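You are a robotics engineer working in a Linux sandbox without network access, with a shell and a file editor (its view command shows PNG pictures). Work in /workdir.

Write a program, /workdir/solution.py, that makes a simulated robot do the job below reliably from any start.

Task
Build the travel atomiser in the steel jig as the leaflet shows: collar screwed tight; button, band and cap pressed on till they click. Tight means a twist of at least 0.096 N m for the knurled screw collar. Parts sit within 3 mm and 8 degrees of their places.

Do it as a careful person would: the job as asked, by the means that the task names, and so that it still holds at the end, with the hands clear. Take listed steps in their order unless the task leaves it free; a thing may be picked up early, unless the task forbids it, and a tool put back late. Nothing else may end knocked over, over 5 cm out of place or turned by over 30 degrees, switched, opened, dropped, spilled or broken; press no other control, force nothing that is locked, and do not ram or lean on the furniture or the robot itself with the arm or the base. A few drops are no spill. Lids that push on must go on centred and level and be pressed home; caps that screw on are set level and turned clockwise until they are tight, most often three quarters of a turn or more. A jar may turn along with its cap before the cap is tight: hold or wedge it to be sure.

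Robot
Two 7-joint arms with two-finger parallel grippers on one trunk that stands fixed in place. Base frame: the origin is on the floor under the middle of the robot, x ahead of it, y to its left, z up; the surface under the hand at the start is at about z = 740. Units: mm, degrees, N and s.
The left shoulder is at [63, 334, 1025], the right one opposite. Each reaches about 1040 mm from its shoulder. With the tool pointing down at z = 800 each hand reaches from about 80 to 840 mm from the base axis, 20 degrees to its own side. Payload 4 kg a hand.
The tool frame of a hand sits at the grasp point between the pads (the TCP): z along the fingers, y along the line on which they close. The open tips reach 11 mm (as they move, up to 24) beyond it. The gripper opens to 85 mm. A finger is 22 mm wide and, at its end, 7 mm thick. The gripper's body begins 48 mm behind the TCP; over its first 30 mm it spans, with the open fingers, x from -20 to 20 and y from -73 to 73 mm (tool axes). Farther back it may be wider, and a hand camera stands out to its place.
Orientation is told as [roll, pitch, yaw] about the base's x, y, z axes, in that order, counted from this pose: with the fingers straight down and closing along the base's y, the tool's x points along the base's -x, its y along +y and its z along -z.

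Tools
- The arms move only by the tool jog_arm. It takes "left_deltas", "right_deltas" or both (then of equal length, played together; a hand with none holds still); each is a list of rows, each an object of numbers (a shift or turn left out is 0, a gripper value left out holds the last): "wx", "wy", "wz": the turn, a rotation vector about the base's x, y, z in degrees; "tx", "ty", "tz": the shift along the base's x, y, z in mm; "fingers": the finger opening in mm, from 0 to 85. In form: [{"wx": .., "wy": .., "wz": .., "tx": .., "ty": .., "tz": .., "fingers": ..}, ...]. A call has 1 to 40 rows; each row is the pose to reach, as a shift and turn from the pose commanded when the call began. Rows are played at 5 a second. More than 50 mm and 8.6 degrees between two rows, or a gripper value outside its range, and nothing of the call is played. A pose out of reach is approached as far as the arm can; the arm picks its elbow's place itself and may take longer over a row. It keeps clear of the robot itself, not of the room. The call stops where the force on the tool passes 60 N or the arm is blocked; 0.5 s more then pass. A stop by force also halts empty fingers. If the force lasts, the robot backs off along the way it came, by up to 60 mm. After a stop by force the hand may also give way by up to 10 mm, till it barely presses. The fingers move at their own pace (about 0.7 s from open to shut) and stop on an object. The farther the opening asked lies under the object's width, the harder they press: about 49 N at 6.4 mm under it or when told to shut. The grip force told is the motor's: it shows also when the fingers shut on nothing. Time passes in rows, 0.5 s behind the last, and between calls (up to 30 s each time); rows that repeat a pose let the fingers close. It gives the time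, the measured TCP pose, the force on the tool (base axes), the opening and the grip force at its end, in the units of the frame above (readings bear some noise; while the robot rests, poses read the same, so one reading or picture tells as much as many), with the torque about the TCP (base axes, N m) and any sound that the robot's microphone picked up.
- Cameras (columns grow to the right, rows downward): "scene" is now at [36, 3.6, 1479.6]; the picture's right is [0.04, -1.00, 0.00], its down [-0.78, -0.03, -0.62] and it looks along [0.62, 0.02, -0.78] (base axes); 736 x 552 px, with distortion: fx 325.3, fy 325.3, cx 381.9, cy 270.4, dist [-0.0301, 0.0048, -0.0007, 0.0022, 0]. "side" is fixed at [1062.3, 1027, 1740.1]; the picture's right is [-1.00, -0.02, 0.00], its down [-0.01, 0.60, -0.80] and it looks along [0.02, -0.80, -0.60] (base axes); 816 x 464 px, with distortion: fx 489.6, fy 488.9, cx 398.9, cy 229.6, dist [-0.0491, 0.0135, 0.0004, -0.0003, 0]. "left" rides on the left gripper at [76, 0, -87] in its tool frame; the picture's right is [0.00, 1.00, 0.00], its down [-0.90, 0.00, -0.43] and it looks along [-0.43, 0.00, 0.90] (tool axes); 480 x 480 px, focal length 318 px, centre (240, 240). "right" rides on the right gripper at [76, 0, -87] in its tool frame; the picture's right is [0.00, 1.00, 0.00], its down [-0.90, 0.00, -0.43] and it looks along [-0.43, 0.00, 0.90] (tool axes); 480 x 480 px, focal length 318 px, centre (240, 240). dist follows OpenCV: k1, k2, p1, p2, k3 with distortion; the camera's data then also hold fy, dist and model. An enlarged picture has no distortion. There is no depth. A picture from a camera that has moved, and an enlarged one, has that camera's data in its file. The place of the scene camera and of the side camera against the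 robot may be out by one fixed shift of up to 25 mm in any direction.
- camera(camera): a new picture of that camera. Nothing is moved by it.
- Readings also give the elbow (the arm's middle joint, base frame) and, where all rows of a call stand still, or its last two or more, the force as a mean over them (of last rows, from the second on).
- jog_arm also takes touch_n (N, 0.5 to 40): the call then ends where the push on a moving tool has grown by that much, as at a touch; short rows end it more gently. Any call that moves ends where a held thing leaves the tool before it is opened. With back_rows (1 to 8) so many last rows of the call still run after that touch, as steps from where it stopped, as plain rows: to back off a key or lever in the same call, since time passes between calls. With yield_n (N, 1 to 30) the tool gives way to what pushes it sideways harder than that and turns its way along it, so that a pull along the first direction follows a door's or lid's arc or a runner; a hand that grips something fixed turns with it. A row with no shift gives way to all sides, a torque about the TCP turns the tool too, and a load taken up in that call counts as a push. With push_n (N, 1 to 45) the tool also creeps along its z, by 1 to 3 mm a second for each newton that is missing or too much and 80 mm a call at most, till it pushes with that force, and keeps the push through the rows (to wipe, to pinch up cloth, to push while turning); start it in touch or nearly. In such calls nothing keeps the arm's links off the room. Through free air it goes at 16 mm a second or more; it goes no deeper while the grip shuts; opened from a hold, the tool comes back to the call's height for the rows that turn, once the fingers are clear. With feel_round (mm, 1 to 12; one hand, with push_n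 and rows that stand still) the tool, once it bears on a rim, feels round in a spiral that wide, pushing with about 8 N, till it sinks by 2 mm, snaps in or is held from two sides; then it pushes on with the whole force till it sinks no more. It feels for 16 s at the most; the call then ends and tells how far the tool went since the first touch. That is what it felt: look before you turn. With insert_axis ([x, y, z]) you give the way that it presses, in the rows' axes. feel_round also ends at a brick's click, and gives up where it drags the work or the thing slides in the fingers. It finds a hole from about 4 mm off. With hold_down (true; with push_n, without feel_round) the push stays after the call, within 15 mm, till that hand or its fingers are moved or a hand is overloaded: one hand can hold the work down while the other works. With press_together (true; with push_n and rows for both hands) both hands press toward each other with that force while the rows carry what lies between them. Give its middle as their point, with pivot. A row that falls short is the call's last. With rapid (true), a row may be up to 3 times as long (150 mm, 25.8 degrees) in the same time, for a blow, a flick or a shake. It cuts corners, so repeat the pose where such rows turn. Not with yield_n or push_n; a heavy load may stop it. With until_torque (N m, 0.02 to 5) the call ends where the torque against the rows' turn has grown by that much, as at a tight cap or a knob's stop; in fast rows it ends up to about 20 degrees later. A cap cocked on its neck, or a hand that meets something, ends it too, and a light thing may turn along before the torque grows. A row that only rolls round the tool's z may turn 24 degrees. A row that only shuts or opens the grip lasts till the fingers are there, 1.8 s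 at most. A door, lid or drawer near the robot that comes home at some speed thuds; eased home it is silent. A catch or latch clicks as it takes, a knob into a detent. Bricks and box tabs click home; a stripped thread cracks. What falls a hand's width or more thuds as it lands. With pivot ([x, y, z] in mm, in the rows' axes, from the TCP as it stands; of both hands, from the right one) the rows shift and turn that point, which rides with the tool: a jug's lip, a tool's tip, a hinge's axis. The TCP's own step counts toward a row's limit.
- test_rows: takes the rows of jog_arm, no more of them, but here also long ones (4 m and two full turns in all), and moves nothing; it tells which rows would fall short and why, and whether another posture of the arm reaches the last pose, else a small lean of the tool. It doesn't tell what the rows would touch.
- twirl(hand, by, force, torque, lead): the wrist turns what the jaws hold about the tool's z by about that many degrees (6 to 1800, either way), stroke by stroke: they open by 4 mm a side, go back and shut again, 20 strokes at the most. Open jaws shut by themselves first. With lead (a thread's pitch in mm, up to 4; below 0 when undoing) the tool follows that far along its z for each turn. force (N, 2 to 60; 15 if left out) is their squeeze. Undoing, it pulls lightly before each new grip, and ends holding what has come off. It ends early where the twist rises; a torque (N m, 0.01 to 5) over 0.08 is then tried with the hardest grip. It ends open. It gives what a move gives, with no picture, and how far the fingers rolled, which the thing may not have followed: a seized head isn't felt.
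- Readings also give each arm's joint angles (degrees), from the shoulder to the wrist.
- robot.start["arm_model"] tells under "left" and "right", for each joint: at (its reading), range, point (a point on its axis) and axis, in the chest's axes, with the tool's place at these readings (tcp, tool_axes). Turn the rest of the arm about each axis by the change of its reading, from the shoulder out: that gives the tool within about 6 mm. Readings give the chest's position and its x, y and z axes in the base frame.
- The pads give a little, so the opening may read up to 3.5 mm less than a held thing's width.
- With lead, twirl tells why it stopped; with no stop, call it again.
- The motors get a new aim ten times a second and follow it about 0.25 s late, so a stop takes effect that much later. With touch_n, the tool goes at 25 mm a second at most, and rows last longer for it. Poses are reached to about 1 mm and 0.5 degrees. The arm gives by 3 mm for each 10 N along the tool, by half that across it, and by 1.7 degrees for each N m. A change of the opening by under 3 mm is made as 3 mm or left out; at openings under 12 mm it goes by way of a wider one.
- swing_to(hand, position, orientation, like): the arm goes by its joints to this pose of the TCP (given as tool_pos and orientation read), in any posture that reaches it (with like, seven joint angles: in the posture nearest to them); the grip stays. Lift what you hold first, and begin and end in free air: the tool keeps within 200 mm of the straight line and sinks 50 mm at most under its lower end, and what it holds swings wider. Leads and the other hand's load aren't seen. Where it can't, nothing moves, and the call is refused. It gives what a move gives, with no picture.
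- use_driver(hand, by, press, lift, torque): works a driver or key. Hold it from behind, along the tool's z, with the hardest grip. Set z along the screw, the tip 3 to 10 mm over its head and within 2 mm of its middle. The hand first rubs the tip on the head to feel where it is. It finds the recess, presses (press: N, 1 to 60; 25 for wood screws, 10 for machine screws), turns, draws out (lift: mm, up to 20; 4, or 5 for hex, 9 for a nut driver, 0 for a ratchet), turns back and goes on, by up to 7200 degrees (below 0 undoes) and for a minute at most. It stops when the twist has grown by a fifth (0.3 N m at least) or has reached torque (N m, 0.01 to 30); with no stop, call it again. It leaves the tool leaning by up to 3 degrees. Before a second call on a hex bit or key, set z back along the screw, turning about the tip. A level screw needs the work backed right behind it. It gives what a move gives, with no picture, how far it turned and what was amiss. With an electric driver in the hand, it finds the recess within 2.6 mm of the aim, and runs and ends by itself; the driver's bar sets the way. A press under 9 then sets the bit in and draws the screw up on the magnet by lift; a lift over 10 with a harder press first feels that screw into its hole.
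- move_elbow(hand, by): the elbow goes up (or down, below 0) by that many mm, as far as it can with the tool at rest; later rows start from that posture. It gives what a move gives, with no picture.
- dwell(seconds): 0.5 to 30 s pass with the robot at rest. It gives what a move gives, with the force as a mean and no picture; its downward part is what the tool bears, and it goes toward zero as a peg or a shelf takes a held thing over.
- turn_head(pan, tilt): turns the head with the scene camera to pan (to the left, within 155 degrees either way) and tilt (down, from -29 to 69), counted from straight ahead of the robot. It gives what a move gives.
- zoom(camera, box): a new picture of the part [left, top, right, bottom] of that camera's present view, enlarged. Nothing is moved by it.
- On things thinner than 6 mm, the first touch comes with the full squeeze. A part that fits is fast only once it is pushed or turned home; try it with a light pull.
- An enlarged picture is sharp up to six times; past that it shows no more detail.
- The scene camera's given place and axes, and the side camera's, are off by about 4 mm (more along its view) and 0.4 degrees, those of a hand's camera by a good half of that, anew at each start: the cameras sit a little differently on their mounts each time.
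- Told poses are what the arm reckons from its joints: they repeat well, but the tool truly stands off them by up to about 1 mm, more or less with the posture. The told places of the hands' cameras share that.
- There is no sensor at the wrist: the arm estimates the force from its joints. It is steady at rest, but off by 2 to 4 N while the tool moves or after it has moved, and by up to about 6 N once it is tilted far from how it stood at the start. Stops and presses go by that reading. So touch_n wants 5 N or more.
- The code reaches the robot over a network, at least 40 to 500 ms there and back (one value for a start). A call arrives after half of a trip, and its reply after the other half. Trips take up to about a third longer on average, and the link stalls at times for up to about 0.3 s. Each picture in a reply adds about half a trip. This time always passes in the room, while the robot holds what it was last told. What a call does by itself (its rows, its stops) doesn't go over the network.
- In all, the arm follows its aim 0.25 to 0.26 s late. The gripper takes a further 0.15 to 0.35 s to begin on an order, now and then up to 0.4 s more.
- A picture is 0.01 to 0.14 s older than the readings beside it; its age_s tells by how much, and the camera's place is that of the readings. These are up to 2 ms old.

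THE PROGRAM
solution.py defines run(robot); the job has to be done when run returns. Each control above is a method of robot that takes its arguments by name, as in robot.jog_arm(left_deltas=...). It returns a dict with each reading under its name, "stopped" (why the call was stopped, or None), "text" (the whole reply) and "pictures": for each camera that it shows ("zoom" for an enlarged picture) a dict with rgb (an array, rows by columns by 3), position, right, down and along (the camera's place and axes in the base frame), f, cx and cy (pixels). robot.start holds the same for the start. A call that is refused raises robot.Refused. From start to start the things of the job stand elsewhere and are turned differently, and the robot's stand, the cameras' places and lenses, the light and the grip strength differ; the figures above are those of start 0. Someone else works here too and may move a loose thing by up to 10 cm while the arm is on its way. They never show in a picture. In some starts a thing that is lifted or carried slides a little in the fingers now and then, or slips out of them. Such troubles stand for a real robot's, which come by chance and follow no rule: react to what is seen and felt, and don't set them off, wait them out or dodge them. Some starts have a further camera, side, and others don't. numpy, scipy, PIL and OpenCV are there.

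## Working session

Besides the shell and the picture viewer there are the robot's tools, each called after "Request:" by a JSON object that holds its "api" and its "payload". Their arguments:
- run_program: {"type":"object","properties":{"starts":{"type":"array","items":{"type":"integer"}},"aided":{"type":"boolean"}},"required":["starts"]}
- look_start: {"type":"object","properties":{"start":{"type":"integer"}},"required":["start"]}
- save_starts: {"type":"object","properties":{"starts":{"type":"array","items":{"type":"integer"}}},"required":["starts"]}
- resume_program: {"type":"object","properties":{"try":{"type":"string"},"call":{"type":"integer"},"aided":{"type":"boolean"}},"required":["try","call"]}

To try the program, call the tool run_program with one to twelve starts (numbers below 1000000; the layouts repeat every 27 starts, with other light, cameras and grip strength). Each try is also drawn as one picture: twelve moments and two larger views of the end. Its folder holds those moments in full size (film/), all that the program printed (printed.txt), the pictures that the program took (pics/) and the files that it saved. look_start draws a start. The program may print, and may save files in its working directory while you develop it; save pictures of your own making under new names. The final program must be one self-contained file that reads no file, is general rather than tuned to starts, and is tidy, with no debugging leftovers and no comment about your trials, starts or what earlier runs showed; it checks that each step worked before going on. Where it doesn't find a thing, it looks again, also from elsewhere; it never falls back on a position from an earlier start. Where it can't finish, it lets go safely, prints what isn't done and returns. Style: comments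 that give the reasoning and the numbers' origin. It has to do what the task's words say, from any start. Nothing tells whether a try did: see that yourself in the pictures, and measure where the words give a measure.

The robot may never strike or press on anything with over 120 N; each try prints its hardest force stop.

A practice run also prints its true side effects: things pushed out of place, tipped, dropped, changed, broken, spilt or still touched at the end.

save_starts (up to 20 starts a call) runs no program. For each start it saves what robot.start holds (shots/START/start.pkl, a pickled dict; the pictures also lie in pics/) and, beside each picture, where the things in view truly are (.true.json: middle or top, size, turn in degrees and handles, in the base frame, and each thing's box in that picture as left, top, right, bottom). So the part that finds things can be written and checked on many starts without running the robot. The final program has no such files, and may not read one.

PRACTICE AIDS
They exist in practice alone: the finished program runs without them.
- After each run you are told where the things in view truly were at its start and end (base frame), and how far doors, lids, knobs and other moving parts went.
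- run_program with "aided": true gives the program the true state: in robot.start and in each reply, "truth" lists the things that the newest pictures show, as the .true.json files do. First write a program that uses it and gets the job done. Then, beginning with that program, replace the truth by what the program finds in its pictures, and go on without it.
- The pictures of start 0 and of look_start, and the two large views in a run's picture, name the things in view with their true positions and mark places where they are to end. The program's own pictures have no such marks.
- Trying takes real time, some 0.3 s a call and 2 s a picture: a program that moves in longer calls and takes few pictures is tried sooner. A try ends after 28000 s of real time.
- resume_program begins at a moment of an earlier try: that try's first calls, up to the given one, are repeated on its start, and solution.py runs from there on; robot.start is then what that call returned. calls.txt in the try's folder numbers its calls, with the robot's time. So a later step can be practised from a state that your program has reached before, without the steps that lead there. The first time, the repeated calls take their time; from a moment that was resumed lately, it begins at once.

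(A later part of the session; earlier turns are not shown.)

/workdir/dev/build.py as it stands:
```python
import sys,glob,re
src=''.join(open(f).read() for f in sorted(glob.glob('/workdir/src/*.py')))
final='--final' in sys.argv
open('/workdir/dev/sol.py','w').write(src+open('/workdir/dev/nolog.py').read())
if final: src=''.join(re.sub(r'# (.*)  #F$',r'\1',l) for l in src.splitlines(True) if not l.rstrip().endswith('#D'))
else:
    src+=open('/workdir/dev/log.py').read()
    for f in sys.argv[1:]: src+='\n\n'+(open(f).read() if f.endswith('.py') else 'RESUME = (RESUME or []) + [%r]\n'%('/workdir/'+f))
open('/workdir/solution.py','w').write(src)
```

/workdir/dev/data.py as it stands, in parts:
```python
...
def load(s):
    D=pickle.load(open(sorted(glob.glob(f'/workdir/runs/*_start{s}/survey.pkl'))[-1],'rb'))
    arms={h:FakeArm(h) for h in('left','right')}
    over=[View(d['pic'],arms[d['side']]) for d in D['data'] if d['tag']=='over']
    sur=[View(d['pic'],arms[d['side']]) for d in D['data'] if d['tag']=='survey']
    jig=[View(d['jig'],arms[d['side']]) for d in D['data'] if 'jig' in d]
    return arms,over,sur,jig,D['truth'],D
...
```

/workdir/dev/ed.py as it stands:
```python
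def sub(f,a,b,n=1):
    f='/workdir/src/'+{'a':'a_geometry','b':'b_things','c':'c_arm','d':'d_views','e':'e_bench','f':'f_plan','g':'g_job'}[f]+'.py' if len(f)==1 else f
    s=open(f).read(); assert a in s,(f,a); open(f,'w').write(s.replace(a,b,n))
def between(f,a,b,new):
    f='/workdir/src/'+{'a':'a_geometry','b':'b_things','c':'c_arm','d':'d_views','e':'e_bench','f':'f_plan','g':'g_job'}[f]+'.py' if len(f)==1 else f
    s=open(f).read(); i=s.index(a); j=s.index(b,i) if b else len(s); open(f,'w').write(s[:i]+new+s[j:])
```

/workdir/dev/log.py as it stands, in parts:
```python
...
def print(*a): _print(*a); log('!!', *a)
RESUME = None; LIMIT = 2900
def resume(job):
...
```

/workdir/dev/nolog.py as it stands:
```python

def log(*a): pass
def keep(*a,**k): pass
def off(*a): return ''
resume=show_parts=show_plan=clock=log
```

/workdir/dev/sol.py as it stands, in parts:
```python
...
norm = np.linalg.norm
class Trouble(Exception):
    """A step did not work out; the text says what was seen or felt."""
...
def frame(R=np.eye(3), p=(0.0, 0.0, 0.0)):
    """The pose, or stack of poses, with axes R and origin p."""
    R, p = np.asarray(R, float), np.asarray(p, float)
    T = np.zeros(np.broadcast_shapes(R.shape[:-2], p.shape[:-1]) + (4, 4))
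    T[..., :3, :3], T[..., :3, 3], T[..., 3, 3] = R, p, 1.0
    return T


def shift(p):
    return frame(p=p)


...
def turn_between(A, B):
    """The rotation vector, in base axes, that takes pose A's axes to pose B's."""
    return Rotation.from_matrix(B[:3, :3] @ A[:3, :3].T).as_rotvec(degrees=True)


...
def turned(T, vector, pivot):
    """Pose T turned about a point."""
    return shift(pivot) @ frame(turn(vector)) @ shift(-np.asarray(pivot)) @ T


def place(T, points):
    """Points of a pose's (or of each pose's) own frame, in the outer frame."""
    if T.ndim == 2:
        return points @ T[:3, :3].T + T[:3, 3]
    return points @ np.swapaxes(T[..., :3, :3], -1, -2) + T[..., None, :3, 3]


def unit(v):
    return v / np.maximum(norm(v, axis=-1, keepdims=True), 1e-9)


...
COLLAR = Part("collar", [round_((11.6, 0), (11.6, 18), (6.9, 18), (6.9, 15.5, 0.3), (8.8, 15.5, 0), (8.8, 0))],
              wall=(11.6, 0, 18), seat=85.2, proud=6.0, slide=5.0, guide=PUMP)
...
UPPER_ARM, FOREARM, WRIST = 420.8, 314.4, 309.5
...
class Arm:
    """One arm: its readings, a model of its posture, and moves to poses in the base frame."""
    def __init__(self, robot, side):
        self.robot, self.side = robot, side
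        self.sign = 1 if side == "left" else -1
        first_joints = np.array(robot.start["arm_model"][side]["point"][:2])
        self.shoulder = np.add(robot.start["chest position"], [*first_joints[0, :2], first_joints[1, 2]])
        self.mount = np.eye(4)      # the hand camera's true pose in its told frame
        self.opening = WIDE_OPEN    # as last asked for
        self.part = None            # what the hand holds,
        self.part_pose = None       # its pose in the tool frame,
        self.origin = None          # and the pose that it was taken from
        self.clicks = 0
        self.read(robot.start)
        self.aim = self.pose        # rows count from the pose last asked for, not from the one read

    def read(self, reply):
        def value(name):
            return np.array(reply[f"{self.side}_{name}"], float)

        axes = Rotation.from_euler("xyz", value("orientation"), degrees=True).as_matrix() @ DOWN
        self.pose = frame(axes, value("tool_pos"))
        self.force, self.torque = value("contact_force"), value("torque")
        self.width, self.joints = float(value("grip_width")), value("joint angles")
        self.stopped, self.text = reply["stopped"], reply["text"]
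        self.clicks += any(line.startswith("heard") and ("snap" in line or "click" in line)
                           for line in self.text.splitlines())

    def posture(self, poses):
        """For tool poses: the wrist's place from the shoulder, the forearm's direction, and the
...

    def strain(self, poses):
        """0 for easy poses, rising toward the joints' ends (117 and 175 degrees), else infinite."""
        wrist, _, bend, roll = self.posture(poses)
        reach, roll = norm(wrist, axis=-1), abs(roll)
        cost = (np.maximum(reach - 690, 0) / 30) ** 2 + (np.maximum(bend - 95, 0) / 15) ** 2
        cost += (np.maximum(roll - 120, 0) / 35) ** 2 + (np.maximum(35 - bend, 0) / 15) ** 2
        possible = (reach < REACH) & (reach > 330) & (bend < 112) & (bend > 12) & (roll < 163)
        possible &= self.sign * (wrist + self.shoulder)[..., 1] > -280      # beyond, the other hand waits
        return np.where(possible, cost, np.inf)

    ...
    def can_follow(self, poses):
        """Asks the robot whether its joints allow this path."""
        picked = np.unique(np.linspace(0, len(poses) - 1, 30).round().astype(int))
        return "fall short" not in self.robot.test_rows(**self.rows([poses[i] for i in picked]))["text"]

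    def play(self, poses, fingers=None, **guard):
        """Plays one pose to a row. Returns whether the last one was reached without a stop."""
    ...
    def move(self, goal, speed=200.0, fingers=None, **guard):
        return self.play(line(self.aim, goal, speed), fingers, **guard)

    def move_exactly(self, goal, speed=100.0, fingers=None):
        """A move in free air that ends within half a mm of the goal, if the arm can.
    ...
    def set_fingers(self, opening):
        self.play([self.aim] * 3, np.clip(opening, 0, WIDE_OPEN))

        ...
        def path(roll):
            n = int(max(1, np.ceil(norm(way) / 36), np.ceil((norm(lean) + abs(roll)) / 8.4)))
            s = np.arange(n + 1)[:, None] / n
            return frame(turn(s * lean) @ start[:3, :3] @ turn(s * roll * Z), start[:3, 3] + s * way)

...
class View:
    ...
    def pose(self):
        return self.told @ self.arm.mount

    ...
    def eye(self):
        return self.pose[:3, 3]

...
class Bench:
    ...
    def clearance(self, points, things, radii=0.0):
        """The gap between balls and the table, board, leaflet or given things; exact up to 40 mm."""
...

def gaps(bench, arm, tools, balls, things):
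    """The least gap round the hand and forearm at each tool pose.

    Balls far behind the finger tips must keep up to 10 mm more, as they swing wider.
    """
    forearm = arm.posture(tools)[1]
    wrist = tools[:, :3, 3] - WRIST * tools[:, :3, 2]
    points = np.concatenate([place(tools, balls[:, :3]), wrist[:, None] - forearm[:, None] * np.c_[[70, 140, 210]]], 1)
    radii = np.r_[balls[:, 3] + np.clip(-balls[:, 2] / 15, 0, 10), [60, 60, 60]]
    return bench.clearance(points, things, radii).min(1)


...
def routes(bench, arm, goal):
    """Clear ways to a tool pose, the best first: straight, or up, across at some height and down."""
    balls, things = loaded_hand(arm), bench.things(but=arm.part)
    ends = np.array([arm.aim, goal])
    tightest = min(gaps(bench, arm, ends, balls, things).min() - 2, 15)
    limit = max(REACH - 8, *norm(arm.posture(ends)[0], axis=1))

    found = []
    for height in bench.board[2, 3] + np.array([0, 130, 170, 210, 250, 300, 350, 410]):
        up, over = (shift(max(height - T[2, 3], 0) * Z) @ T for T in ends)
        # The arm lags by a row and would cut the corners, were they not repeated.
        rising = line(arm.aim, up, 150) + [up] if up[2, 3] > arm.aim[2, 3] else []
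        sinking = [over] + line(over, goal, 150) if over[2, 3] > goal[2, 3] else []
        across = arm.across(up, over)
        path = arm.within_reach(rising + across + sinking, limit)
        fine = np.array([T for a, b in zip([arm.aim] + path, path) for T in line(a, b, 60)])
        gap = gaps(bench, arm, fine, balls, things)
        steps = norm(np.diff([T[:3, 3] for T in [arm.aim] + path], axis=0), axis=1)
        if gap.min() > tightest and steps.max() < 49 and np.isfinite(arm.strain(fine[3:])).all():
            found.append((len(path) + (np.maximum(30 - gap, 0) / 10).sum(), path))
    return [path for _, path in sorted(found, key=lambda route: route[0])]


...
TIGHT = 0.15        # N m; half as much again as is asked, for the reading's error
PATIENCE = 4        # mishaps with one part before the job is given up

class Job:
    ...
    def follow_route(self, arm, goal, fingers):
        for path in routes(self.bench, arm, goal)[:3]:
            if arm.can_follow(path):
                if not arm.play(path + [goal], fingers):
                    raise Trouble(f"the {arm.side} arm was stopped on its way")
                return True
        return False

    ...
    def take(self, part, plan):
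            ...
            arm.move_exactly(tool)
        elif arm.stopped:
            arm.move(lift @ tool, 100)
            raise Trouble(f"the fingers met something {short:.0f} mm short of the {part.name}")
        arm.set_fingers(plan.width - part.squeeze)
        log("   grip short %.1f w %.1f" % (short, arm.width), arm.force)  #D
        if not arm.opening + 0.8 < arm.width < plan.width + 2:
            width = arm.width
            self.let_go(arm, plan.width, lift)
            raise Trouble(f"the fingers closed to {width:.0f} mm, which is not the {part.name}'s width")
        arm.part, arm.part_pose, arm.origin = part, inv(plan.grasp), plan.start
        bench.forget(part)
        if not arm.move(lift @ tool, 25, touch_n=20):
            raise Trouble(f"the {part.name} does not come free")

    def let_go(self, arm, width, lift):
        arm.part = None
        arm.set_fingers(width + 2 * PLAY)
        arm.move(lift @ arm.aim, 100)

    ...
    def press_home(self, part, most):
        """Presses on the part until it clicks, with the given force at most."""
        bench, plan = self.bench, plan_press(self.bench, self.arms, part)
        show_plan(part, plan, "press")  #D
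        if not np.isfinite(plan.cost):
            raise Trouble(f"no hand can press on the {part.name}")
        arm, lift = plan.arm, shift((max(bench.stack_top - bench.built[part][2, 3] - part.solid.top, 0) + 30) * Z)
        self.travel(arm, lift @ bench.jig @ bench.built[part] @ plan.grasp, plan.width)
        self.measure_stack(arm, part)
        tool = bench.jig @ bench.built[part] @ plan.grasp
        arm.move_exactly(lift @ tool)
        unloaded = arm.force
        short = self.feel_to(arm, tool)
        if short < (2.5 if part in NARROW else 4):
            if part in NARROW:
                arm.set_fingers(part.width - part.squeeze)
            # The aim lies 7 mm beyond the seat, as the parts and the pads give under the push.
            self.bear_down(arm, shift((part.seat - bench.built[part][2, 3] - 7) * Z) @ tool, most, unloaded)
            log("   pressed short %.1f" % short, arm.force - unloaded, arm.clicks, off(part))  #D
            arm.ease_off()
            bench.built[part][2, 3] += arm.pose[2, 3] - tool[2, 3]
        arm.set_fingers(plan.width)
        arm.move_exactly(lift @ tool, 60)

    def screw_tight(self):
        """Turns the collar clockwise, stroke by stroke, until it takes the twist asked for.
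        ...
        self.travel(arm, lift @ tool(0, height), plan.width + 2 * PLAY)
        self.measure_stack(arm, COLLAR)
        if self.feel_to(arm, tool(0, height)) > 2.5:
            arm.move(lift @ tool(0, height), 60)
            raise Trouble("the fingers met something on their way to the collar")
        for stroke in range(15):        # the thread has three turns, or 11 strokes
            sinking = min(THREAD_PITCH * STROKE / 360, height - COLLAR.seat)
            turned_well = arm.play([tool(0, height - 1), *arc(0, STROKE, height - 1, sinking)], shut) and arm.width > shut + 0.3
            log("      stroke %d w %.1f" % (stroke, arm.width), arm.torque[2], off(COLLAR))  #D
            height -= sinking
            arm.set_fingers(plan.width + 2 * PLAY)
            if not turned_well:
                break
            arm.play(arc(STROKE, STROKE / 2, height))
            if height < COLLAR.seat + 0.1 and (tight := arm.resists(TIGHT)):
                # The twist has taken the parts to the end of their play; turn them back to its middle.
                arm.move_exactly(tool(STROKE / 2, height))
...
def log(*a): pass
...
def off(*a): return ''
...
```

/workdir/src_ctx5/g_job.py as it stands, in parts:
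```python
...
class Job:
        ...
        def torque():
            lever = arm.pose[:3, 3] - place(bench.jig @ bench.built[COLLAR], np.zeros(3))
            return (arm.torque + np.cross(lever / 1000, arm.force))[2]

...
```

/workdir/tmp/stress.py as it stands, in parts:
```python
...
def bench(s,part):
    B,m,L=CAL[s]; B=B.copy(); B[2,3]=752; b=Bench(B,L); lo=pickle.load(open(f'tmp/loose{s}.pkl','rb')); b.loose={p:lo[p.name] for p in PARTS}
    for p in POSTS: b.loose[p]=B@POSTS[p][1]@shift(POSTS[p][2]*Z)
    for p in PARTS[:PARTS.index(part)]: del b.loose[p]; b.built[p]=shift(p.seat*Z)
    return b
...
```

View /workdir/runs/033_start12/film.png

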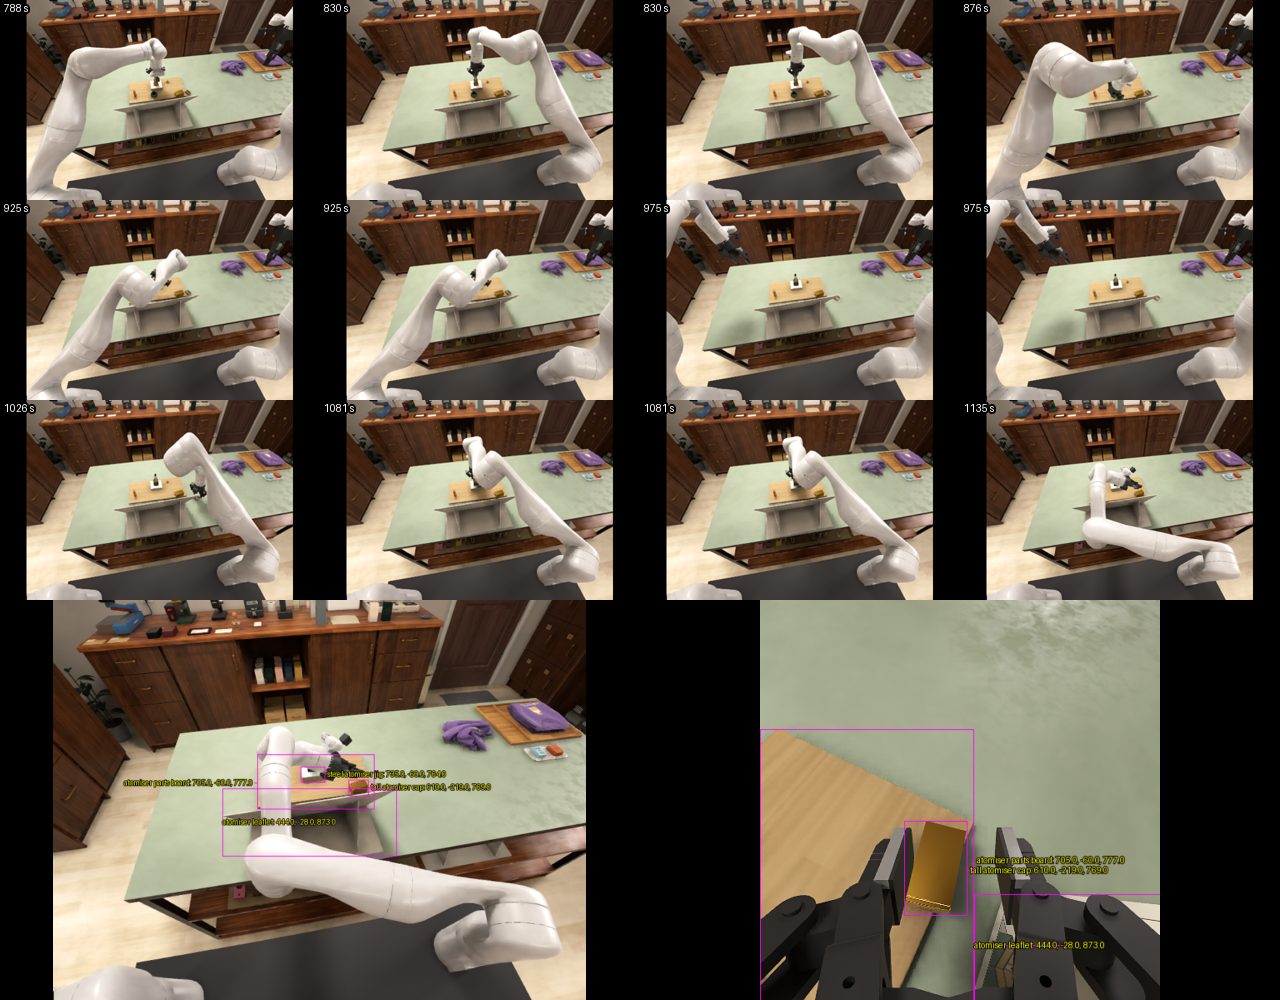

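```bash
cd /workdir; cat > tmp/exp1.py <<'EOF'
_play = Arm.play
_rec = []
def _model_elbow(arm):
    wrist, forearm, _, _ = arm.posture(arm.pose)
    return arm.shoulder + wrist - FOREARM * forearm
def _p(self, poses, fingers=None, **guard):
    q0, aim0 = self.joints, self.aim
    r = _play(self, poses, fingers, **guard)
    _rec.append(dict(side=self.side, q0=q0, aim=aim0, poses=poses, q1=self.joints, elbow=self.elbow, pose=self.pose, ok=r))
    if len(poses) > 5: log('EL', self.side, len(poses), 'turn %.0f' % norm(turn_between(aim0, poses[-1])), self.joints, self.elbow, _model_elbow(self))
    pickle.dump(_rec, open('rec.pkl', 'wb'))
    if 'leant' in self.text:
        self.move(shift(60 * Z) @ self.aim)
        for by in (100, 300, 300, -50, 50):
            p = self.pose
            self.read(self.robot.move_elbow(hand=self.side, by=by))
            log('move_elbow', by, self.joints, self.elbow, _model_elbow(self), (self.pose - p)[:3, 3], turn_between(p, self.pose), [l for l in self.text.splitlines() if not l.startswith(("left_", "right_", "chest", "head"))])
        raise SystemError
    return r
Arm.play = _p
_read = Arm.read
def _r(self, reply):
    _read(self, reply); self.elbow = np.array(reply[self.side + '_elbow'])
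Arm.read = _r
EOF
python dev/build.py tmp/exp1.py runs/032_start12/state_436.pkl; python -c "
import pickle; s=pickle.load(open('shots/0/start.pkl','rb'))
for k,v in s['arm_model']['right'].items(): print(k,v)"
```

```text
at [14.44, 21.06, -24.53, 73.86, 8.59, 86.88, 142.03]
range [[-175.0, 175.0], [-126.0, 126.0], [-175.0, 175.0], [2.0, 145.0], [-175.0, 175.0], [-117.0, 117.0], [-175.0, 175.0]]
point [[60.0, -330.0, -128.4], [61.3, -335.2, 0.0], [136.1, -322.5, 196.3], [205.5, -298.7, 393.6], [365.7, -165.6, 383.2], [449.0, -100.4, 377.4], [448.8, -100.3, 209.9]]
axis [[0.0, 0.0, 1.0], [-0.2493, 0.9684, 0.0], [-0.3479, -0.0896, -0.9332], [-0.602, 0.7845, 0.1491], [-0.7871, -0.6144, 0.0546], [-0.6153, 0.7883, 0.0001], [0.0003, 0.0001, 1.0]]
slides [False, False, False, False, False, False, False]
tcp [448.8, -100.3, 67.9]
tool_axes [[-1.0, -0.0001, 0.0003], [-0.0001, 1.0, -0.0001], [-0.0003, -0.0001, -1.0]]
```

Request:
{"api": "resume_program", "payload": {"try": "032_start12", "call": 436, "aided": true}}

```text
start 12: the program ran to its end; ended at 1146 s after 165 calls; force stops 0; side effects: none; picture: runs/034_start12/film.png
truly, at the start (base frame, mm): square atomiser case middle [704.0, -180.0, 783.0], turned 11.0 degrees; square refill vial middle [556.0, 138.0, 763.0], turned -174.0 degrees; neck seal middle [765.0, -160.0, 764.0], turned 90.0 degrees; atomiser pump middle [660.0, 110.0, 795.0], turned 90.0 degrees; leather case sleeve middle [634.0, -31.0, 768.0], turned -139.0 degrees; knurled screw collar middle [716.0, -256.0, 761.0], turned 126.0 degrees; spray button middle [659.0, 176.0, 747.0], turned -49.0 degrees; copper trim band middle [625.0, -294.0, 752.0], turned 130.0 degrees; tall atomiser cap middle [610.0,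 -219.0, 769.0], turned -19.0 degrees; atomiser leaflet middle [437.0, -34.0, 873.0], turned 92.0 degrees; atomiser parts board middle [705.0, -60.0, 777.0], turned 90.0 degrees; steel atomiser jig middle [735.0, -60.0, 764.0], turned 90.0 degrees
truly, at the end (base frame, mm): square atomiser case middle [736.0, -59.0, 791.0], turned 0.0 degrees; square refill vial middle [736.0, -59.0, 804.0], turned 90.0 degrees; atomiser pump middle [736.0, -59.0, 830.0], turned 74.0 degrees; leather case sleeve middle [736.0, -59.0, 796.0], turned -180.0 degrees; knurled screw collar middle [736.0, -59.0, 846.0], turned 34.0 degrees; spray button middle [736.0, -59.0, 871.0], turned 46.0 degrees; copper trim band middle [736.0, -59.0, 818.0], turned -180.0 degrees; tall atomiser cap middle [610.0, -219.0, 769.0], turned -11.0 degrees; atomiser leaflet middle [442.0, -29.0, 873.0], turned 92.0 degrees; atomiser parts board middle [705.0, -60.0, 777.0], turned 90.0 degrees; steel atomiser jig middle [736.0, -59.0, 764.0], turned 90.0 degrees
At the band: the band is no longer where it was.
At the band: the right arm was stopped in what seemed free air.
CRASH ~~~^^^^^^^^^^^^^^^^^^^^^^^^^^^^^^^^^^^^^^^^^
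  File "solution.py", line 1539, in travel
    if not self.follow_route(arm, goal, narrower):
           ~~~~~~~~~~~~~~~~~^^^^^^^^^^^^^^^^^^^^^
  File "solution.py", line 1524, in follow_route
    if not arm.play(path + [goal], fingers):
           ~~~~~~~~^^^^^^^^^^^^^^^^^^^^^^^^
  File "solution.py", line 2112, in _p
    raise SystemError
SystemError
```

```bash
cd /workdir; grep "^EL\|^==\|move_elbow\|leant" runs/034_start12/log.txt | cut -c1-330 | tr -s ' '
```

```text
== sleeve 0 call 436 t 856 real 0 cpu 1
EL right 18 turn 53 [-22.5 17. 14.7 67.4 -4.5 96.2 76.1] [ 173.1 -382.8 1426.7] [ 138.9 -446.6 1421.3]
EL left 20 turn 71 [ 19.5 54.5 0.2 58.7 -26.3 67.3 -36.4] [ 385.1 221. 1269.2] [ 401. 262.3 1261.9]
EL left 18 turn 101 [52.7 48.8 11.1 75.4 23.6 50.2 -0.2] [ 257. 80.8 1301.1] [ 322.5 140.1 1293.3]
EL left 12 turn 80 [44. 60.2 -5.7 54. 37.9 69.6 76.9] [ 325.9 79.9 1234.1] [ 346.1 98.3 1228.6]
EL left 11 turn 0 [44.3 64.1 -4.8 55.6 38.9 64.9 73.7] [ 333.9 69.2 1209. ] [ 355.8 89.5 1202.9]
EL left 11 turn 0 [44. 60.2 -5.6 54.1 38. 69.5 76.8] [ 326. 81. 1235.1] [ 346. 98.9 1229.4]
EL left 17 turn 41 [ 30.5 54.5 -17.9 50.6 39.6 56.8 125.3] [ 356.8 160.9 1270. ] [ 356.4 160.3 1270.6]
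EL left 23 turn 0 [ 31.4 61.4 -13.9 57.3 43.3 44.3 117.2] [ 378. 142.9 1227.1] [ 382.2 148.4 1225.4]
EL left 6 turn 0 [ 30.4 54.8 -18.1 50. 39.4 57.1 125.4] [ 357.9 160.8 1268.9] [ 357.2 159.7 1269.2]
== sleeve 0 call 464 t 914 real 52 cpu 7
EL left 29 turn 167 [ 4.8 61.1 -19.7 53.5 -21.3 56.9 21.4] [ 427. 305.1 1230. ] [ 424.5 298.1 1232.6]
EL left 11 turn 62 [ 54.5 62.4 22.7 47.4 14.8 63.1 -16.6] [ 282.2 29. 1217.9] [ 343.7 87.1 1218.6]
== band 0 call 473 t 929 real 63 cpu 7
EL left 22 turn 35 [-12.9 17.7 29. 67.9 -8.4 96.5 79.8] [ 186. 365.2 1425.2] [ 140.2 446.7 1421.1]
EL right 13 turn 74 [-10. 42.9 11.9 94.8 -49.3 55.2 24. ] [ 341.9 -386.1 1332. ] [ 311.7 -487.2 1323.1]
EL right 18 turn 101 [34.4 44.2 27.4 89.1 5.8 47.6 39.4] [ 307. -168. 1325.] [ 353. -308.2 1326. ]
EL right 26 turn 116 [ 17.2 47.1 32.4 91.7 -45.6 48.1 -16.6] [ 358. -243.9 1309.1] [ 351.4 -412.8 1316.9]
== band 1 call 489 t 959 real 83 cpu 9
EL right 15 turn 94 [-13.5 17.5 28.1 68. -8.1 96.5 79.9] [ 184.2 -365.8 1425. ] [ 138.8 -446.3 1421.5]
EL left 13 turn 53 [19.4 22. 7.3 76.8 -6.9 65.9 79.9] [ 211.1 282. 1414.9] [ 234.6 349.8 1407.1]
EL left 12 turn 70 [ -6.1 28.3 13.2 78.1 -39.5 72. 54.9] [ 259. 357. 1395.] [ 242.1 441.9 1387.3]
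EL left 13 turn 20 [-15.1 17.6 25.7 67.5 -7.7 96.7 78.6] [ 182.8 370.1 1425. ] [ 140.5 446.8 1421. ]
EL right 11 turn 18 [ -2.1 44.6 21.4 36.9 -29.2 99.4 41.9] [ 357.1 -346.8 1322.9] [ 348.8 -406.1 1321.2]
EL right 11 turn 65 [27.3 30.3 18.5 64.1 -0.3 78.5 77.7] [ 252.9 -236.9 1387. ] [ 281.3 -317. 1382.5]
EL right 12 turn 69 [ 4. 10.6 26.7 104.3 -39. 51.4 72.3] [ 140.1 -329.9 1438. ] [ 113.8 -431.7 1429.6]
EL right 8 turn 41 [-12.3 39.8 23.6 111.2 -63.5 54.5 76.7] [ 324. -393. 1346.] [ 251.7 -527.9 1342.8]
EL right 19 turn 106 [31.1 45.1 35.8 89.1 -6.3 54.3 90.9] [ 320.8 -180.1 1319.2] [ 349.6 -349.8 1329.4]
EL right 20 turn 144 [ 40.5 54.2 60.9 103.6 -53.7 46.7 -9.9] [ 328.1 -113.1 1266.1] [ 338.3 -387.6 1335.1]
EL right 7 turn 0 [ 39.2 56.9 58.1 104.6 -58.3 43.5 -7.3] [ 340.9 -112. 1249.9] [ 356.1 -386.7 1318.4]
EL right 7 turn 0 [ 40.4 54.4 61. 103.3 -53.9 47.2 -10.1] [ 329. -113. 1264.9] [ 338.9 -387.7 1334.6]
EL right 15 turn 52 [ 42.8 59.2 54. 47.3 -43. 76.6 -6.5] [ 333. -88. 1236.1] [ 384.1 -218.8 1269.1]
EL right 16 turn 0 [ 41. 65.3 52. 49.7 -45.7 68.6 -3.7] [ 355. -84. 1196.1] [ 409.1 -220.6 1232.8]
== band 1 call 548 t 1056 real 163 cpu 20
EL right 18 turn 64 [ 27.6 59. 46.9 49.6 -62.3 83.1 -48.4] [ 384.9 -168. 1236.9] [ 406.1 -301. 1262.3]
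EL right 21 turn 124 [ 47. 62.7 50.2 41.5 -22.8 79.3 40.1] [ 322. -60.2 1213. ] [ 381.2 -164.5 1240.4]
EL right 11 turn 63 [ 41.5 58.5 54.1 47.7 -43.3 72. -4.4] [ 336.1 -96. 1240.1] [ 383.9 -228.8 1273.7]
EL right 17 turn 0 [ 43. 63. 52. 55.5 -46.2 61.8 -1.3] [ 340.8 -78.2 1212. ] [ 400.3 -228.3 1250.4]
EL right 10 turn 2 [ 43.7 60.6 51.9 56.2 -44.2 61.6 -1.7] [ 333.1 -81.1 1227. ] [ 391.7 -230.8 1264. ]
== band 2 call 575 t 1098 real 210 cpu 22
EL right 15 turn 42 [ 26.3 57.2 41.9 52.1 -58.1 80.8 -18.4] [ 381.9 -179.1 1249. ] [ 402.4 -308. 1268.4]
EL right 17 turn 97 [ 46.6 62.5 49.1 41.4 -22.3 79.1 40. ] [ 324. -62. 1215.1] [ 381.8 -165.6 1240.4]
== cap 0 call 583 t 1110 real 220 cpu 22
EL right 18 turn 101 [ 16.2 43.3 40.7 101.4 -67.2 65.3 30.2] [ 341.9 -255.1 1328.1] [ 306.1 -450.4 1344.2]
EL right 18 turn 101 [ 55.8 45.9 52.9 97.1 -22.7 43.1 58.1] [ 238.9 -81.8 1314.1] [ 324.1 -294.1 1350.4]
 > 595 jog_arm ['the right forearm leant on something, up to 68 N', 'hardest press of base, trunk or arm so far: 67 N', 'stopped in row 20 (right hand): the arm was blocked (forearm on something outside); the commanded pose is now the measured one']
EL right 22 turn 134 [ 69.4 84.9 92.3 72.9 -36.1 77. -58.1] [ 219.2 58.9 1056.1] [ 372.6 -162.2 1251.1]
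move_elbow 100 [ 66. 65.6 68.2 70.7 -5.9 73.4 -74.1] [ 225. 18.9 1192.9] [ 355.7 -173.5 1280.1] [ 0.7 -0.2 0.5] [-0.1 -0.1 -0. ] ['t: 1137.3', 'hardest press of base, trunk or arm so far: 67 N', 'stops so far: 1']
move_elbow 300 [ 47.9 52.1 20.6 69.7 33.8 80. -102.1] [ 288.1 -86.9 1282.2] [ 355.8 -173.5 1279.9] [-0.1 0. -0.5] [0. 0. 0.] ['t: 1139.9', 'right hand out of reach, approached as far as the arm can: row 1', 'hardest press of base, trunk or arm so far: 67 N', 'stops so far: 1']
move_elbow 300 [ 42.9 51.3 10.2 69.3 40.7 83.3 -106.4] [ 304.9 -110. 1286.9] [ 355.9 -173.1 1279.5] [0.1 0.4 0.3] [ 0. 0. -0.1] ['t: 1141.3', 'right hand out of reach, approached as far as the arm can: row 1', 'hardest press of base, trunk or arm so far: 67 N', 'stops so far: 1']
move_elbow -50 [ 61.1 58.9 51.4 70.3 9.7 73.7 -85.5] [ 242.1 -16. 1238. ] [ 355.7 -172.9 1279.6] [-0.1 0.5 -0.1] [-0. -0. 0.1] ['t: 1143.6', 'hardest press of base, trunk or arm so far: 67 N', 'stops so far: 1']
move_elbow 50 [ 45.9 51.7 16.5 69.5 36.5 81.3 -103.8] [ 293.8 -96.1 1283.8] [ 356. -173.3 1279.5] [ 0. -0.8 -0.3] [ 0. 0. -0.1] ['t: 1145.8', 'hardest press of base, trunk or arm so far: 67 N', 'stops so far: 1']
```

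```bash
cd /workdir; grep -B6 -A2 "free air" runs/034_start12/log.txt | cut -c1-260 | tr -s ' '; cat > tmp/ik.py <<'EOF'
import pickle,sys; sys.path.insert(0,'/workdir/dev')
import numpy as np
from sol import *
np.set_printoptions(precision=1,suppress=True,linewidth=200)
s=pickle.load(open('/workdir/shots/0/start.pkl','rb'))
def fk(side,q):
    m=s['arm_model'][side]; T=np.eye(4); P=[];A=[]
    for p,a,q0,qi in zip(np.array(m['point']),np.array(m['axis']),m['at'],q):
        P.append(place(T,p)); A.append(T[:3,:3]@a)
        T=T@turned(np.eye(4),unit(a)*(qi-q0),p)
    tool=T@frame(np.array(m['tool_axes']).T,m['tcp'])
    c=np.array(s['chest position'])
    return shift(c)@tool,np.array(P)+c,np.array(A)
def sim(side,q,poses,w=np.ones(7),k=0,q0=None):
    q=q.copy()
    for T in poses:
        for _ in range(3):
            tool,P,A=fk(side,q)
            J=np.vstack([np.cross(A,tool[:3,3]-P).T*np.pi/180,A.T])
            e=np.r_[T[:3,3]-tool[:3,3],turn_between(tool,T)]
            Jp=w[:,None]*np.linalg.pinv(J*w)
            q+=Jp@e
            if k: q+=k*(np.eye(7)-Jp@J)@(q0-q)
    return q
rec=pickle.load(open('/workdir/runs/034_start12/rec.pkl','rb'))
r=rec[0]; print(fk(r['side'],r['q1'])[0][:3,3],r['pose'][:3,3],fk(r['side'],r['q1'])[1][3],r['elbow'])
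for r in rec:
    if len(r['poses'])>10 and r['ok']:
        q=sim(r['side'],r['q0'],r['poses']); print(r['side'],r['q1']-r['q0'],q-r['q1'],fk(r['side'],q)[1][3]-r['elbow'])
EOF
export OMP_NUM_THREADS=1 OPENBLAS_NUM_THREADS=1; python tmp/ik.py
```

```text
 press [-1.3 -1.5 22.6] z 8.1 [0.6 0.1] [ -3.1 -1.6 -19.2]
 press [-1.6 -1.5 25.6] z 7.9 [0.7 0. ] [ -4. -1.8 -22. ]
 > 572 jog_arm ['heard: snap']
 pressed short -0.2 [-1.1 -1.4 28.5] 2 TRUE [736.0, -59.0] [813.0, 822.0] tilt 1 yaw -180.0
 > 575 jog_arm ['stopped in row 3 (right hand): the held thing left the tool; the commanded pose is now the measured one']
EL right 10 turn 2 [ 43.7 60.6 51.9 56.2 -44.2 61.6 -1.7] [ 333.1 -81.1 1227. ] [ 391.7 -230.8 1264. ]
!! At the band: the right arm was stopped in what seemed free air.
== band 2 call 575 t 1098 real 210 cpu 22
EL right 15 turn 42 [ 26.3 57.2 41.9 52.1 -58.1 80.8 -18.4] [ 381.9 -179.1 1249. ] [ 402.4 -308. 1268.4]
[ 429.7 -560.5 1150.2] [ 429.6 -560.2 1150.2] [ 173.  -382.8 1426.7] [ 173.1 -382.8 1426.7]
right [-54.6 -34.5  12.1  21.5 -23.1  22.1  22.2] [ 1.4 -0.   1.7  0.2 -0.3 -0.1  0.2] [1.1 2.7 0. ]
left [  49.5   37.6   -2.9   -8.4  -25.4  -28.6 -109.1] [ 0.1 -0.1  0.3  0.2 -0.5 -0.   0.4] [-0.7 -0.7  0.3]
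left [ 33.5  -5.6  11.2  16.1  50.2 -16.5  35.8] [ 0.3 -0.1  0.4  0.4 -0.3 -0.5  0.4] [-1.6 -0.5  0.5]
left [ -8.8  11.4 -16.8 -21.5  14.1  19.6  76.9] [ 0.1  0.1  0.1 -0.1 -0.   0.1  0.2] [ 0.2 -0.1 -0.1]
left [ 0.2  3.9  0.8  1.5  0.9 -4.6 -3.1] [0.2 0.1 0.1 0.  0.2 0.  0. ] [ 0.1 -0.8 -0.8]
left [-0.3 -3.9 -0.8 -1.5 -0.9  4.6  3.1] [ 0.2  0.1  0.1 -0.   0.2  0.1  0.1] [-0.3 -1.8 -1.3]
left [-13.5  -5.7 -12.3  -3.5   1.6 -12.7  48.5] [ 0.1  0.2 -0.  -0.1  0.1  0.1  0.2] [ 0.6 -0.3 -0.1]
left [  0.7   5.9   3.8   6.8   3.6 -12.1  -7.8] [ 0.   0.3 -0.  -0.2 -0.   0.1  0.3] [ 0.4 -1.  -1.2]
left [ -25.6    6.3   -1.6    3.5  -60.7   -0.2 -104. ] [ 0.2  0.1  0.4 -0.1 -0.3  0.2  0.4] [-0.2 -1.3 -0.3]
left [ 49.6   1.4  42.3  -6.3  36.1   6.3 -37.8] [-0.   0.1  0.2 -0.2 -0.5  0.2  0.5] [ 0.3 -0.3 -1. ]
left [-67.3 -44.9   6.4  20.8 -23.2  33.1  96.3] [-1.  -0.2 -1.5 -0.   0.4 -0.1 -0.4] [-1.8  1.7  0.1]
right [ 12.5  25.9  -2.8  27.4 -44.8 -41.  -52.1] [-1.2 -0.2 -2.  -0.1  1.4 -1.  -1. ] [-2.1 -5.   1.1]
right [44.4  1.4 15.7 -5.8 55.2 -7.3 15.2] [-0.1  0.2 -0.1 -0.5  0.   0.8  0. ] [ 1.5  0.  -1.7]
right [-16.9   2.7   5.3   3.4 -51.3  -0.7 -56.2] [ 0.5  0.   0.3 -0.1  0.1 -0.1 -0.5] [ 0.   2.1 -0.5]
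right [-30.8 -29.5  -4.2 -23.7  37.5  48.5  96.5] [ 0.9  0.2  1.4 -0.1 -0.5  0.   0. ] [ 2.   1.3 -0.2]
left [ 32.3   4.3 -21.7   8.9   1.5 -30.6   0.1] [ 0.  -0.1  0.4  0.  -0.5  0.   0.4] [-0.3  0.6 -0. ]
left [-25.5   6.4   5.9   1.3 -32.6   6.2 -25. ] [ 1.1 -0.2  1.4  0.1 -0.4  0.3  0.4] [-0.3 -3.9  0.1]
left [-25.2 -17.9   7.6  12.8  17.7  12.4  44.6] [ 0.3 -0.2  0.3  0.4  0.1 -0.3  0.4] [-0.  -1.4  0.5]
right [ 11.4  27.1  -6.7 -31.1 -21.1   2.9 -38. ] [ 0.1 -0.1  0.4  0.5 -0.5 -0.3  0. ] [-0.9  0.6  0.5]
right [ 29.5 -13.9  -2.6  26.1  29.1 -20.   36. ] [-0.3  0.  -0.8 -0.1  0.7  0.  -0.6] [ 0.5 -1.1  0. ]
right [-23.6 -19.6   8.2  39.8 -39.1 -26.8  -5. ] [-0.7 -0.1 -1.  -0.2  0.7 -0.  -0.5] [-0.2 -1.5 -0. ]
right [ 43.4   5.3  12.3 -22.1  57.3  -0.1  14.2] [-1.  -0.  -1.2 -0.5  0.7  0.4 -0.9] [ 2.4 -4.6  0.1]
right [  10.     9.    25.4   15.   -47.1   -8.  -100.6] [ 0.2  0.3  0.5 -0.  -0.6  0.4  0.2] [-0.2  2.2 -1.7]
right [  2.4   4.8  -7.  -56.   10.9  29.4   3.6] [-0.2  0.2 -0.3 -0.6  0.5  0.2 -0.3] [ 0.9 -1.1 -1.3]
right [ 1.8  3.7 -0.9  7.2 -2.6 -8.7  3.1] [-0.1 -0.  -0.6  0.   0.6 -0.3 -0.2] [ 0.7 -0.5  0.2]
right [-11.2  -1.9  -5.4   7.8 -20.    4.9 -41.2] [ 0.1 -0.2 -0.2  0.3  0.2 -0.5  0. ] [-0.9 -0.1  2.2]
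right [19.3  3.8  3.3 -8.1 39.4 -3.8 88.6] [-0.3  0.3  0.2 -0.6 -0.5  0.5  0.1] [ 2.3 -0.8 -1.2]
right [ -5.7  -4.6   2.4   6.5 -19.   -7.7 -45. ] [ 0.  -0.  -0.2  0.   0.2 -0.1 -0.2] [-0.3 -0.4  0.3]
right [  1.6   4.5  -1.9   8.   -3.2 -10.3   3.5] [-0.1 -0.1 -0.3 -0.1  0.3 -0.  -0.1] [ 0.6 -1.1  0.2]
right [-17.4  -3.4 -10.   -4.1 -13.9  19.2 -16.7] [ 0.6  0.3  1.8  0.1 -1.2  0.5  0.2] [-0.1  4.5 -1.8]
right [ 19.8   4.9   5.5 -10.7  37.1  -2.2  58.1] [ 0.2  0.5  1.6 -0.5 -1.4  0.7  0.3] [-0.   1.7 -3.9]
right [-30.2 -19.6  -8.5  60.8 -45.2 -14.5  -9.4] [-1.  -0.4 -1.8 -0.3  1.  -0.9 -0.8] [-0.8 -5.6  2.2]
right [ 39.5   2.6  12.4  -4.3  44.5 -22.   28.2] [-0.  -0.1 -0.2  0.2  0.2 -0.2 -0.1] [-0.8 -0.4  0.5]
```

```bash
cd /workdir; export OMP_NUM_THREADS=1 OPENBLAS_NUM_THREADS=1; python - <<'EOF'
import pickle,glob,numpy as np
ch=[(pickle.load(open(f,'rb'))) for f in glob.glob('shots/*/start.pkl')]
print(len(ch), np.abs(np.array([c['chest axes'] for c in ch])-np.eye(3)).max(), np.ptp([c['chest position'] for c in ch],axis=0))
EOF
cat > tmp/e.py <<'EOF'
import sys; sys.path.insert(0,'/workdir/dev')
from ed import *
sub('c','''        first_joints = np.array(robot.start["arm_model"][side]["point"][:2])
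        self.shoulder = np.add(robot.start["chest position"], [*first_joints[0, :2], first_joints[1, 2]])
''','''        self.model = {key: np.array(value) for key, value in robot.start["arm_model"][side].items()}
        self.chest = shift(robot.start["chest position"])
        self.shoulder = place(self.chest, np.r_[self.model["point"][0, :2], self.model["point"][1, 2]])
''')
sub('c','''        self.force, self.torque = value("contact_force"), value("torque")
''','''        self.force, self.elbow = value("contact_force"), value("elbow")
''')
sub('c','''    def strain(self, poses):''','''    def forearms(self, path):
        """The forearm's true directions along a path from here. The arm makes each step with the
        least turn of its joints, and so its elbow drifts from the place that `posture` gives it."""
        model, joints, found = self.model, self.joints, []
        for goal in [*path, path[-1]]:
            T, points, axes = self.chest, [], []
            for point, axis, change in zip(model["point"], model["axis"], joints - model["at"]):
                points.append(place(T, point))
                axes.append(T[:3, :3] @ axis)
                T = T @ turned(np.eye(4), change * axis, point)
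            tool = T @ frame(model["tool_axes"].T, model["tcp"])
            rates = np.c_[np.radians(np.cross(axes, tool[:3, 3] - points)), axes].T
            joints = joints + np.linalg.pinv(rates) @ np.r_[goal[:3, 3] - tool[:3, 3], turn_between(tool, goal)]
            found.append(unit(points[5] - points[3]))       # from the elbow to the wrist
        return np.array(found[1:])

    def keep_elbow_up(self):
        wrist, forearm, _, _ = self.posture(self.pose)
        sunk = (self.shoulder + wrist - FOREARM * forearm - self.elbow)[2]
        if sunk > 15:
            log("      elbow sunk %.0f" % sunk)  #D
            self.read(self.robot.move_elbow(hand=self.side, by=float(sunk + 8)))

    def strain(self, poses):''')
sub('f','''def gaps(bench, arm, tools, balls, things):
    """The least gap round the hand and forearm at each tool pose.

    Balls far behind the finger tips must keep up to 10 mm more, as they swing wider.
    """
    forearm = arm.posture(tools)[1]
    wrist = tools[:, :3, 3] - WRIST * tools[:, :3, 2]
    points = np.concatenate([place(tools, balls[:, :3]), wrist[:, None] - forearm[:, None] * np.c_[[70, 140, 210]]], 1)
    radii = np.r_[balls[:, 3] + np.clip(-balls[:, 2] / 15, 0, 10), [60, 60, 60]]
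    return bench.clearance(points, things, radii).min(1)
''','''def gaps(bench, arm, tools, balls, things, forearms=None):
    """The least gap round the hand and forearm at each tool pose.

    Balls far behind the finger tips must keep up to 10 mm more, as they swing wider.
    """
    forearms = arm.posture(tools)[1] if forearms is None else forearms
    wrists = tools[:, :3, 3] - WRIST * tools[:, :3, 2]
    links = wrists[:, None] - forearms[:, None] * np.c_[[60, 120, 180, 240, 300]]
    radii = np.r_[balls[:, 3] + np.clip(-balls[:, 2] / 15, 0, 10), [60, 60, 60, 65, 70]]
    return bench.clearance(np.concatenate([place(tools, balls[:, :3]), links], 1), things, radii).min(1)
''')
sub('f','''    return [path for _, path in sorted(found, key=lambda route: route[0])]''','''    for _, path in sorted(found, key=lambda route: route[0])[:5]:
        if gaps(bench, arm, np.array(path), balls, things, arm.forearms(path)).min() > tightest:
            yield path
        else: log("      elbow would hit")  #D''')
sub('g','''        for path in routes(self.bench, arm, goal)[:3]:
            if arm.can_follow(path):
                if not arm.play(path + [goal], fingers):
                    raise Trouble(f"the {arm.side} arm was stopped on its way")
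                return True''','''        for path in routes(self.bench, arm, goal):
            if arm.can_follow(path):
                if not arm.play(path + [goal], fingers):
                    raise Trouble(f"the {arm.side} arm was stopped on its way")
                arm.keep_elbow_up()
                return True''')
sub('g','''        arm.set_fingers(plan.width)
        arm.move_exactly(lift @ tool, 60)

''','''        self.let_go(arm, plan.width, lift)

''')
sub('g',', arm.torque[2], off(COLLAR))',', off(COLLAR))')
EOF
python tmp/e.py; grep -n "torque" src/*.py | grep -v "#D"; python dev/build.py; cat > tmp/ik2.py <<'EOF'
import pickle,sys,time; sys.path.insert(0,'/workdir/dev')
from sol import *
np.set_printoptions(precision=1,suppress=True,linewidth=200)
s=pickle.load(open('/workdir/shots/0/start.pkl','rb'))
class R: start=s
arms={k:Arm(R,k) for k in('left','right')}
rec=pickle.load(open('/workdir/runs/034_start12/rec.pkl','rb'))
err=[]
for r in rec:
    if len(r['poses'])>10:
        a=arms[r['side']]; a.joints=r['q0']; t=time.time(); f=a.forearms(r['poses']); T=r['poses'][-1]
        err.append(norm(T[:3,3]-WRIST*T[:3,2]-FOREARM*f[-1]-r['elbow']))
print(np.array(err),time.time()-t, T[:3,3]-WRIST*T[:3,2]-FOREARM*f[-1])
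EOF
python tmp/ik2.py
```

```text
30 0.0004 [0.4 0.4 0.4]
src/c_arm.py:200:    def resists(self, torque):
src/c_arm.py:202:        self.read(self.robot.twirl(hand=self.side, by=15, force=20, torque=torque, lead=THREAD_PITCH))
src/c_arm.py:205:        return "rose to the torque" in self.text
[ 3.3  1.   1.8  0.3  1.2  2.4  0.6  1.7  1.3  1.2  2.   5.4  2.3  2.3  2.6  0.6  4.   1.6  1.3  1.1  1.4  5.1  2.9  1.8  0.8  2.5  2.6  0.5  1.1  4.9  4.5  5.9  0.9 73.4] 0.0059583187103271484 [236.1  50.5 985.1]
```

```bash
cd /workdir; python - <<'EOF'
import sys; sys.path.insert(0,'/workdir/dev')
from ed import *
sub('f','arm.forearms(path)).min() > tightest:','arm.forearms(path)).min() > min(tightest, 3):')
sub('g','PATIENCE = 4 ','PATIENCE = 6 ')
sub('/workdir/dev/log.py','LIMIT = 2900','LIMIT = 4200')
EOF
cat > dev/sm.sh <<'EOF'
#!/bin/bash
# sm.sh run: one compact summary for each start
for d in /workdir/runs/$1_start*; do
 echo "--- $(basename $d) $(grep '^end' $d/log.txt) | sunk $(grep -c 'elbow sunk' $d/log.txt) wouldhit $(grep -c 'would hit' $d/log.txt) noroute $(grep -c 'no route' $d/log.txt) | $(grep '^==' $d/log.txt | awk '{print $2}' | uniq -c | awk '{printf "%s%s ", substr($2,1,3), $1}')"
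 grep "leant\|blocked\|Traceback\|Error\|thud\|crack" $d/log.txt | cut -c1-170 | tr -s ' ' | head -${2:-6}
done
EOF
chmod +x dev/sm.sh; nproc; python dev/build.py
```

```text
2
```

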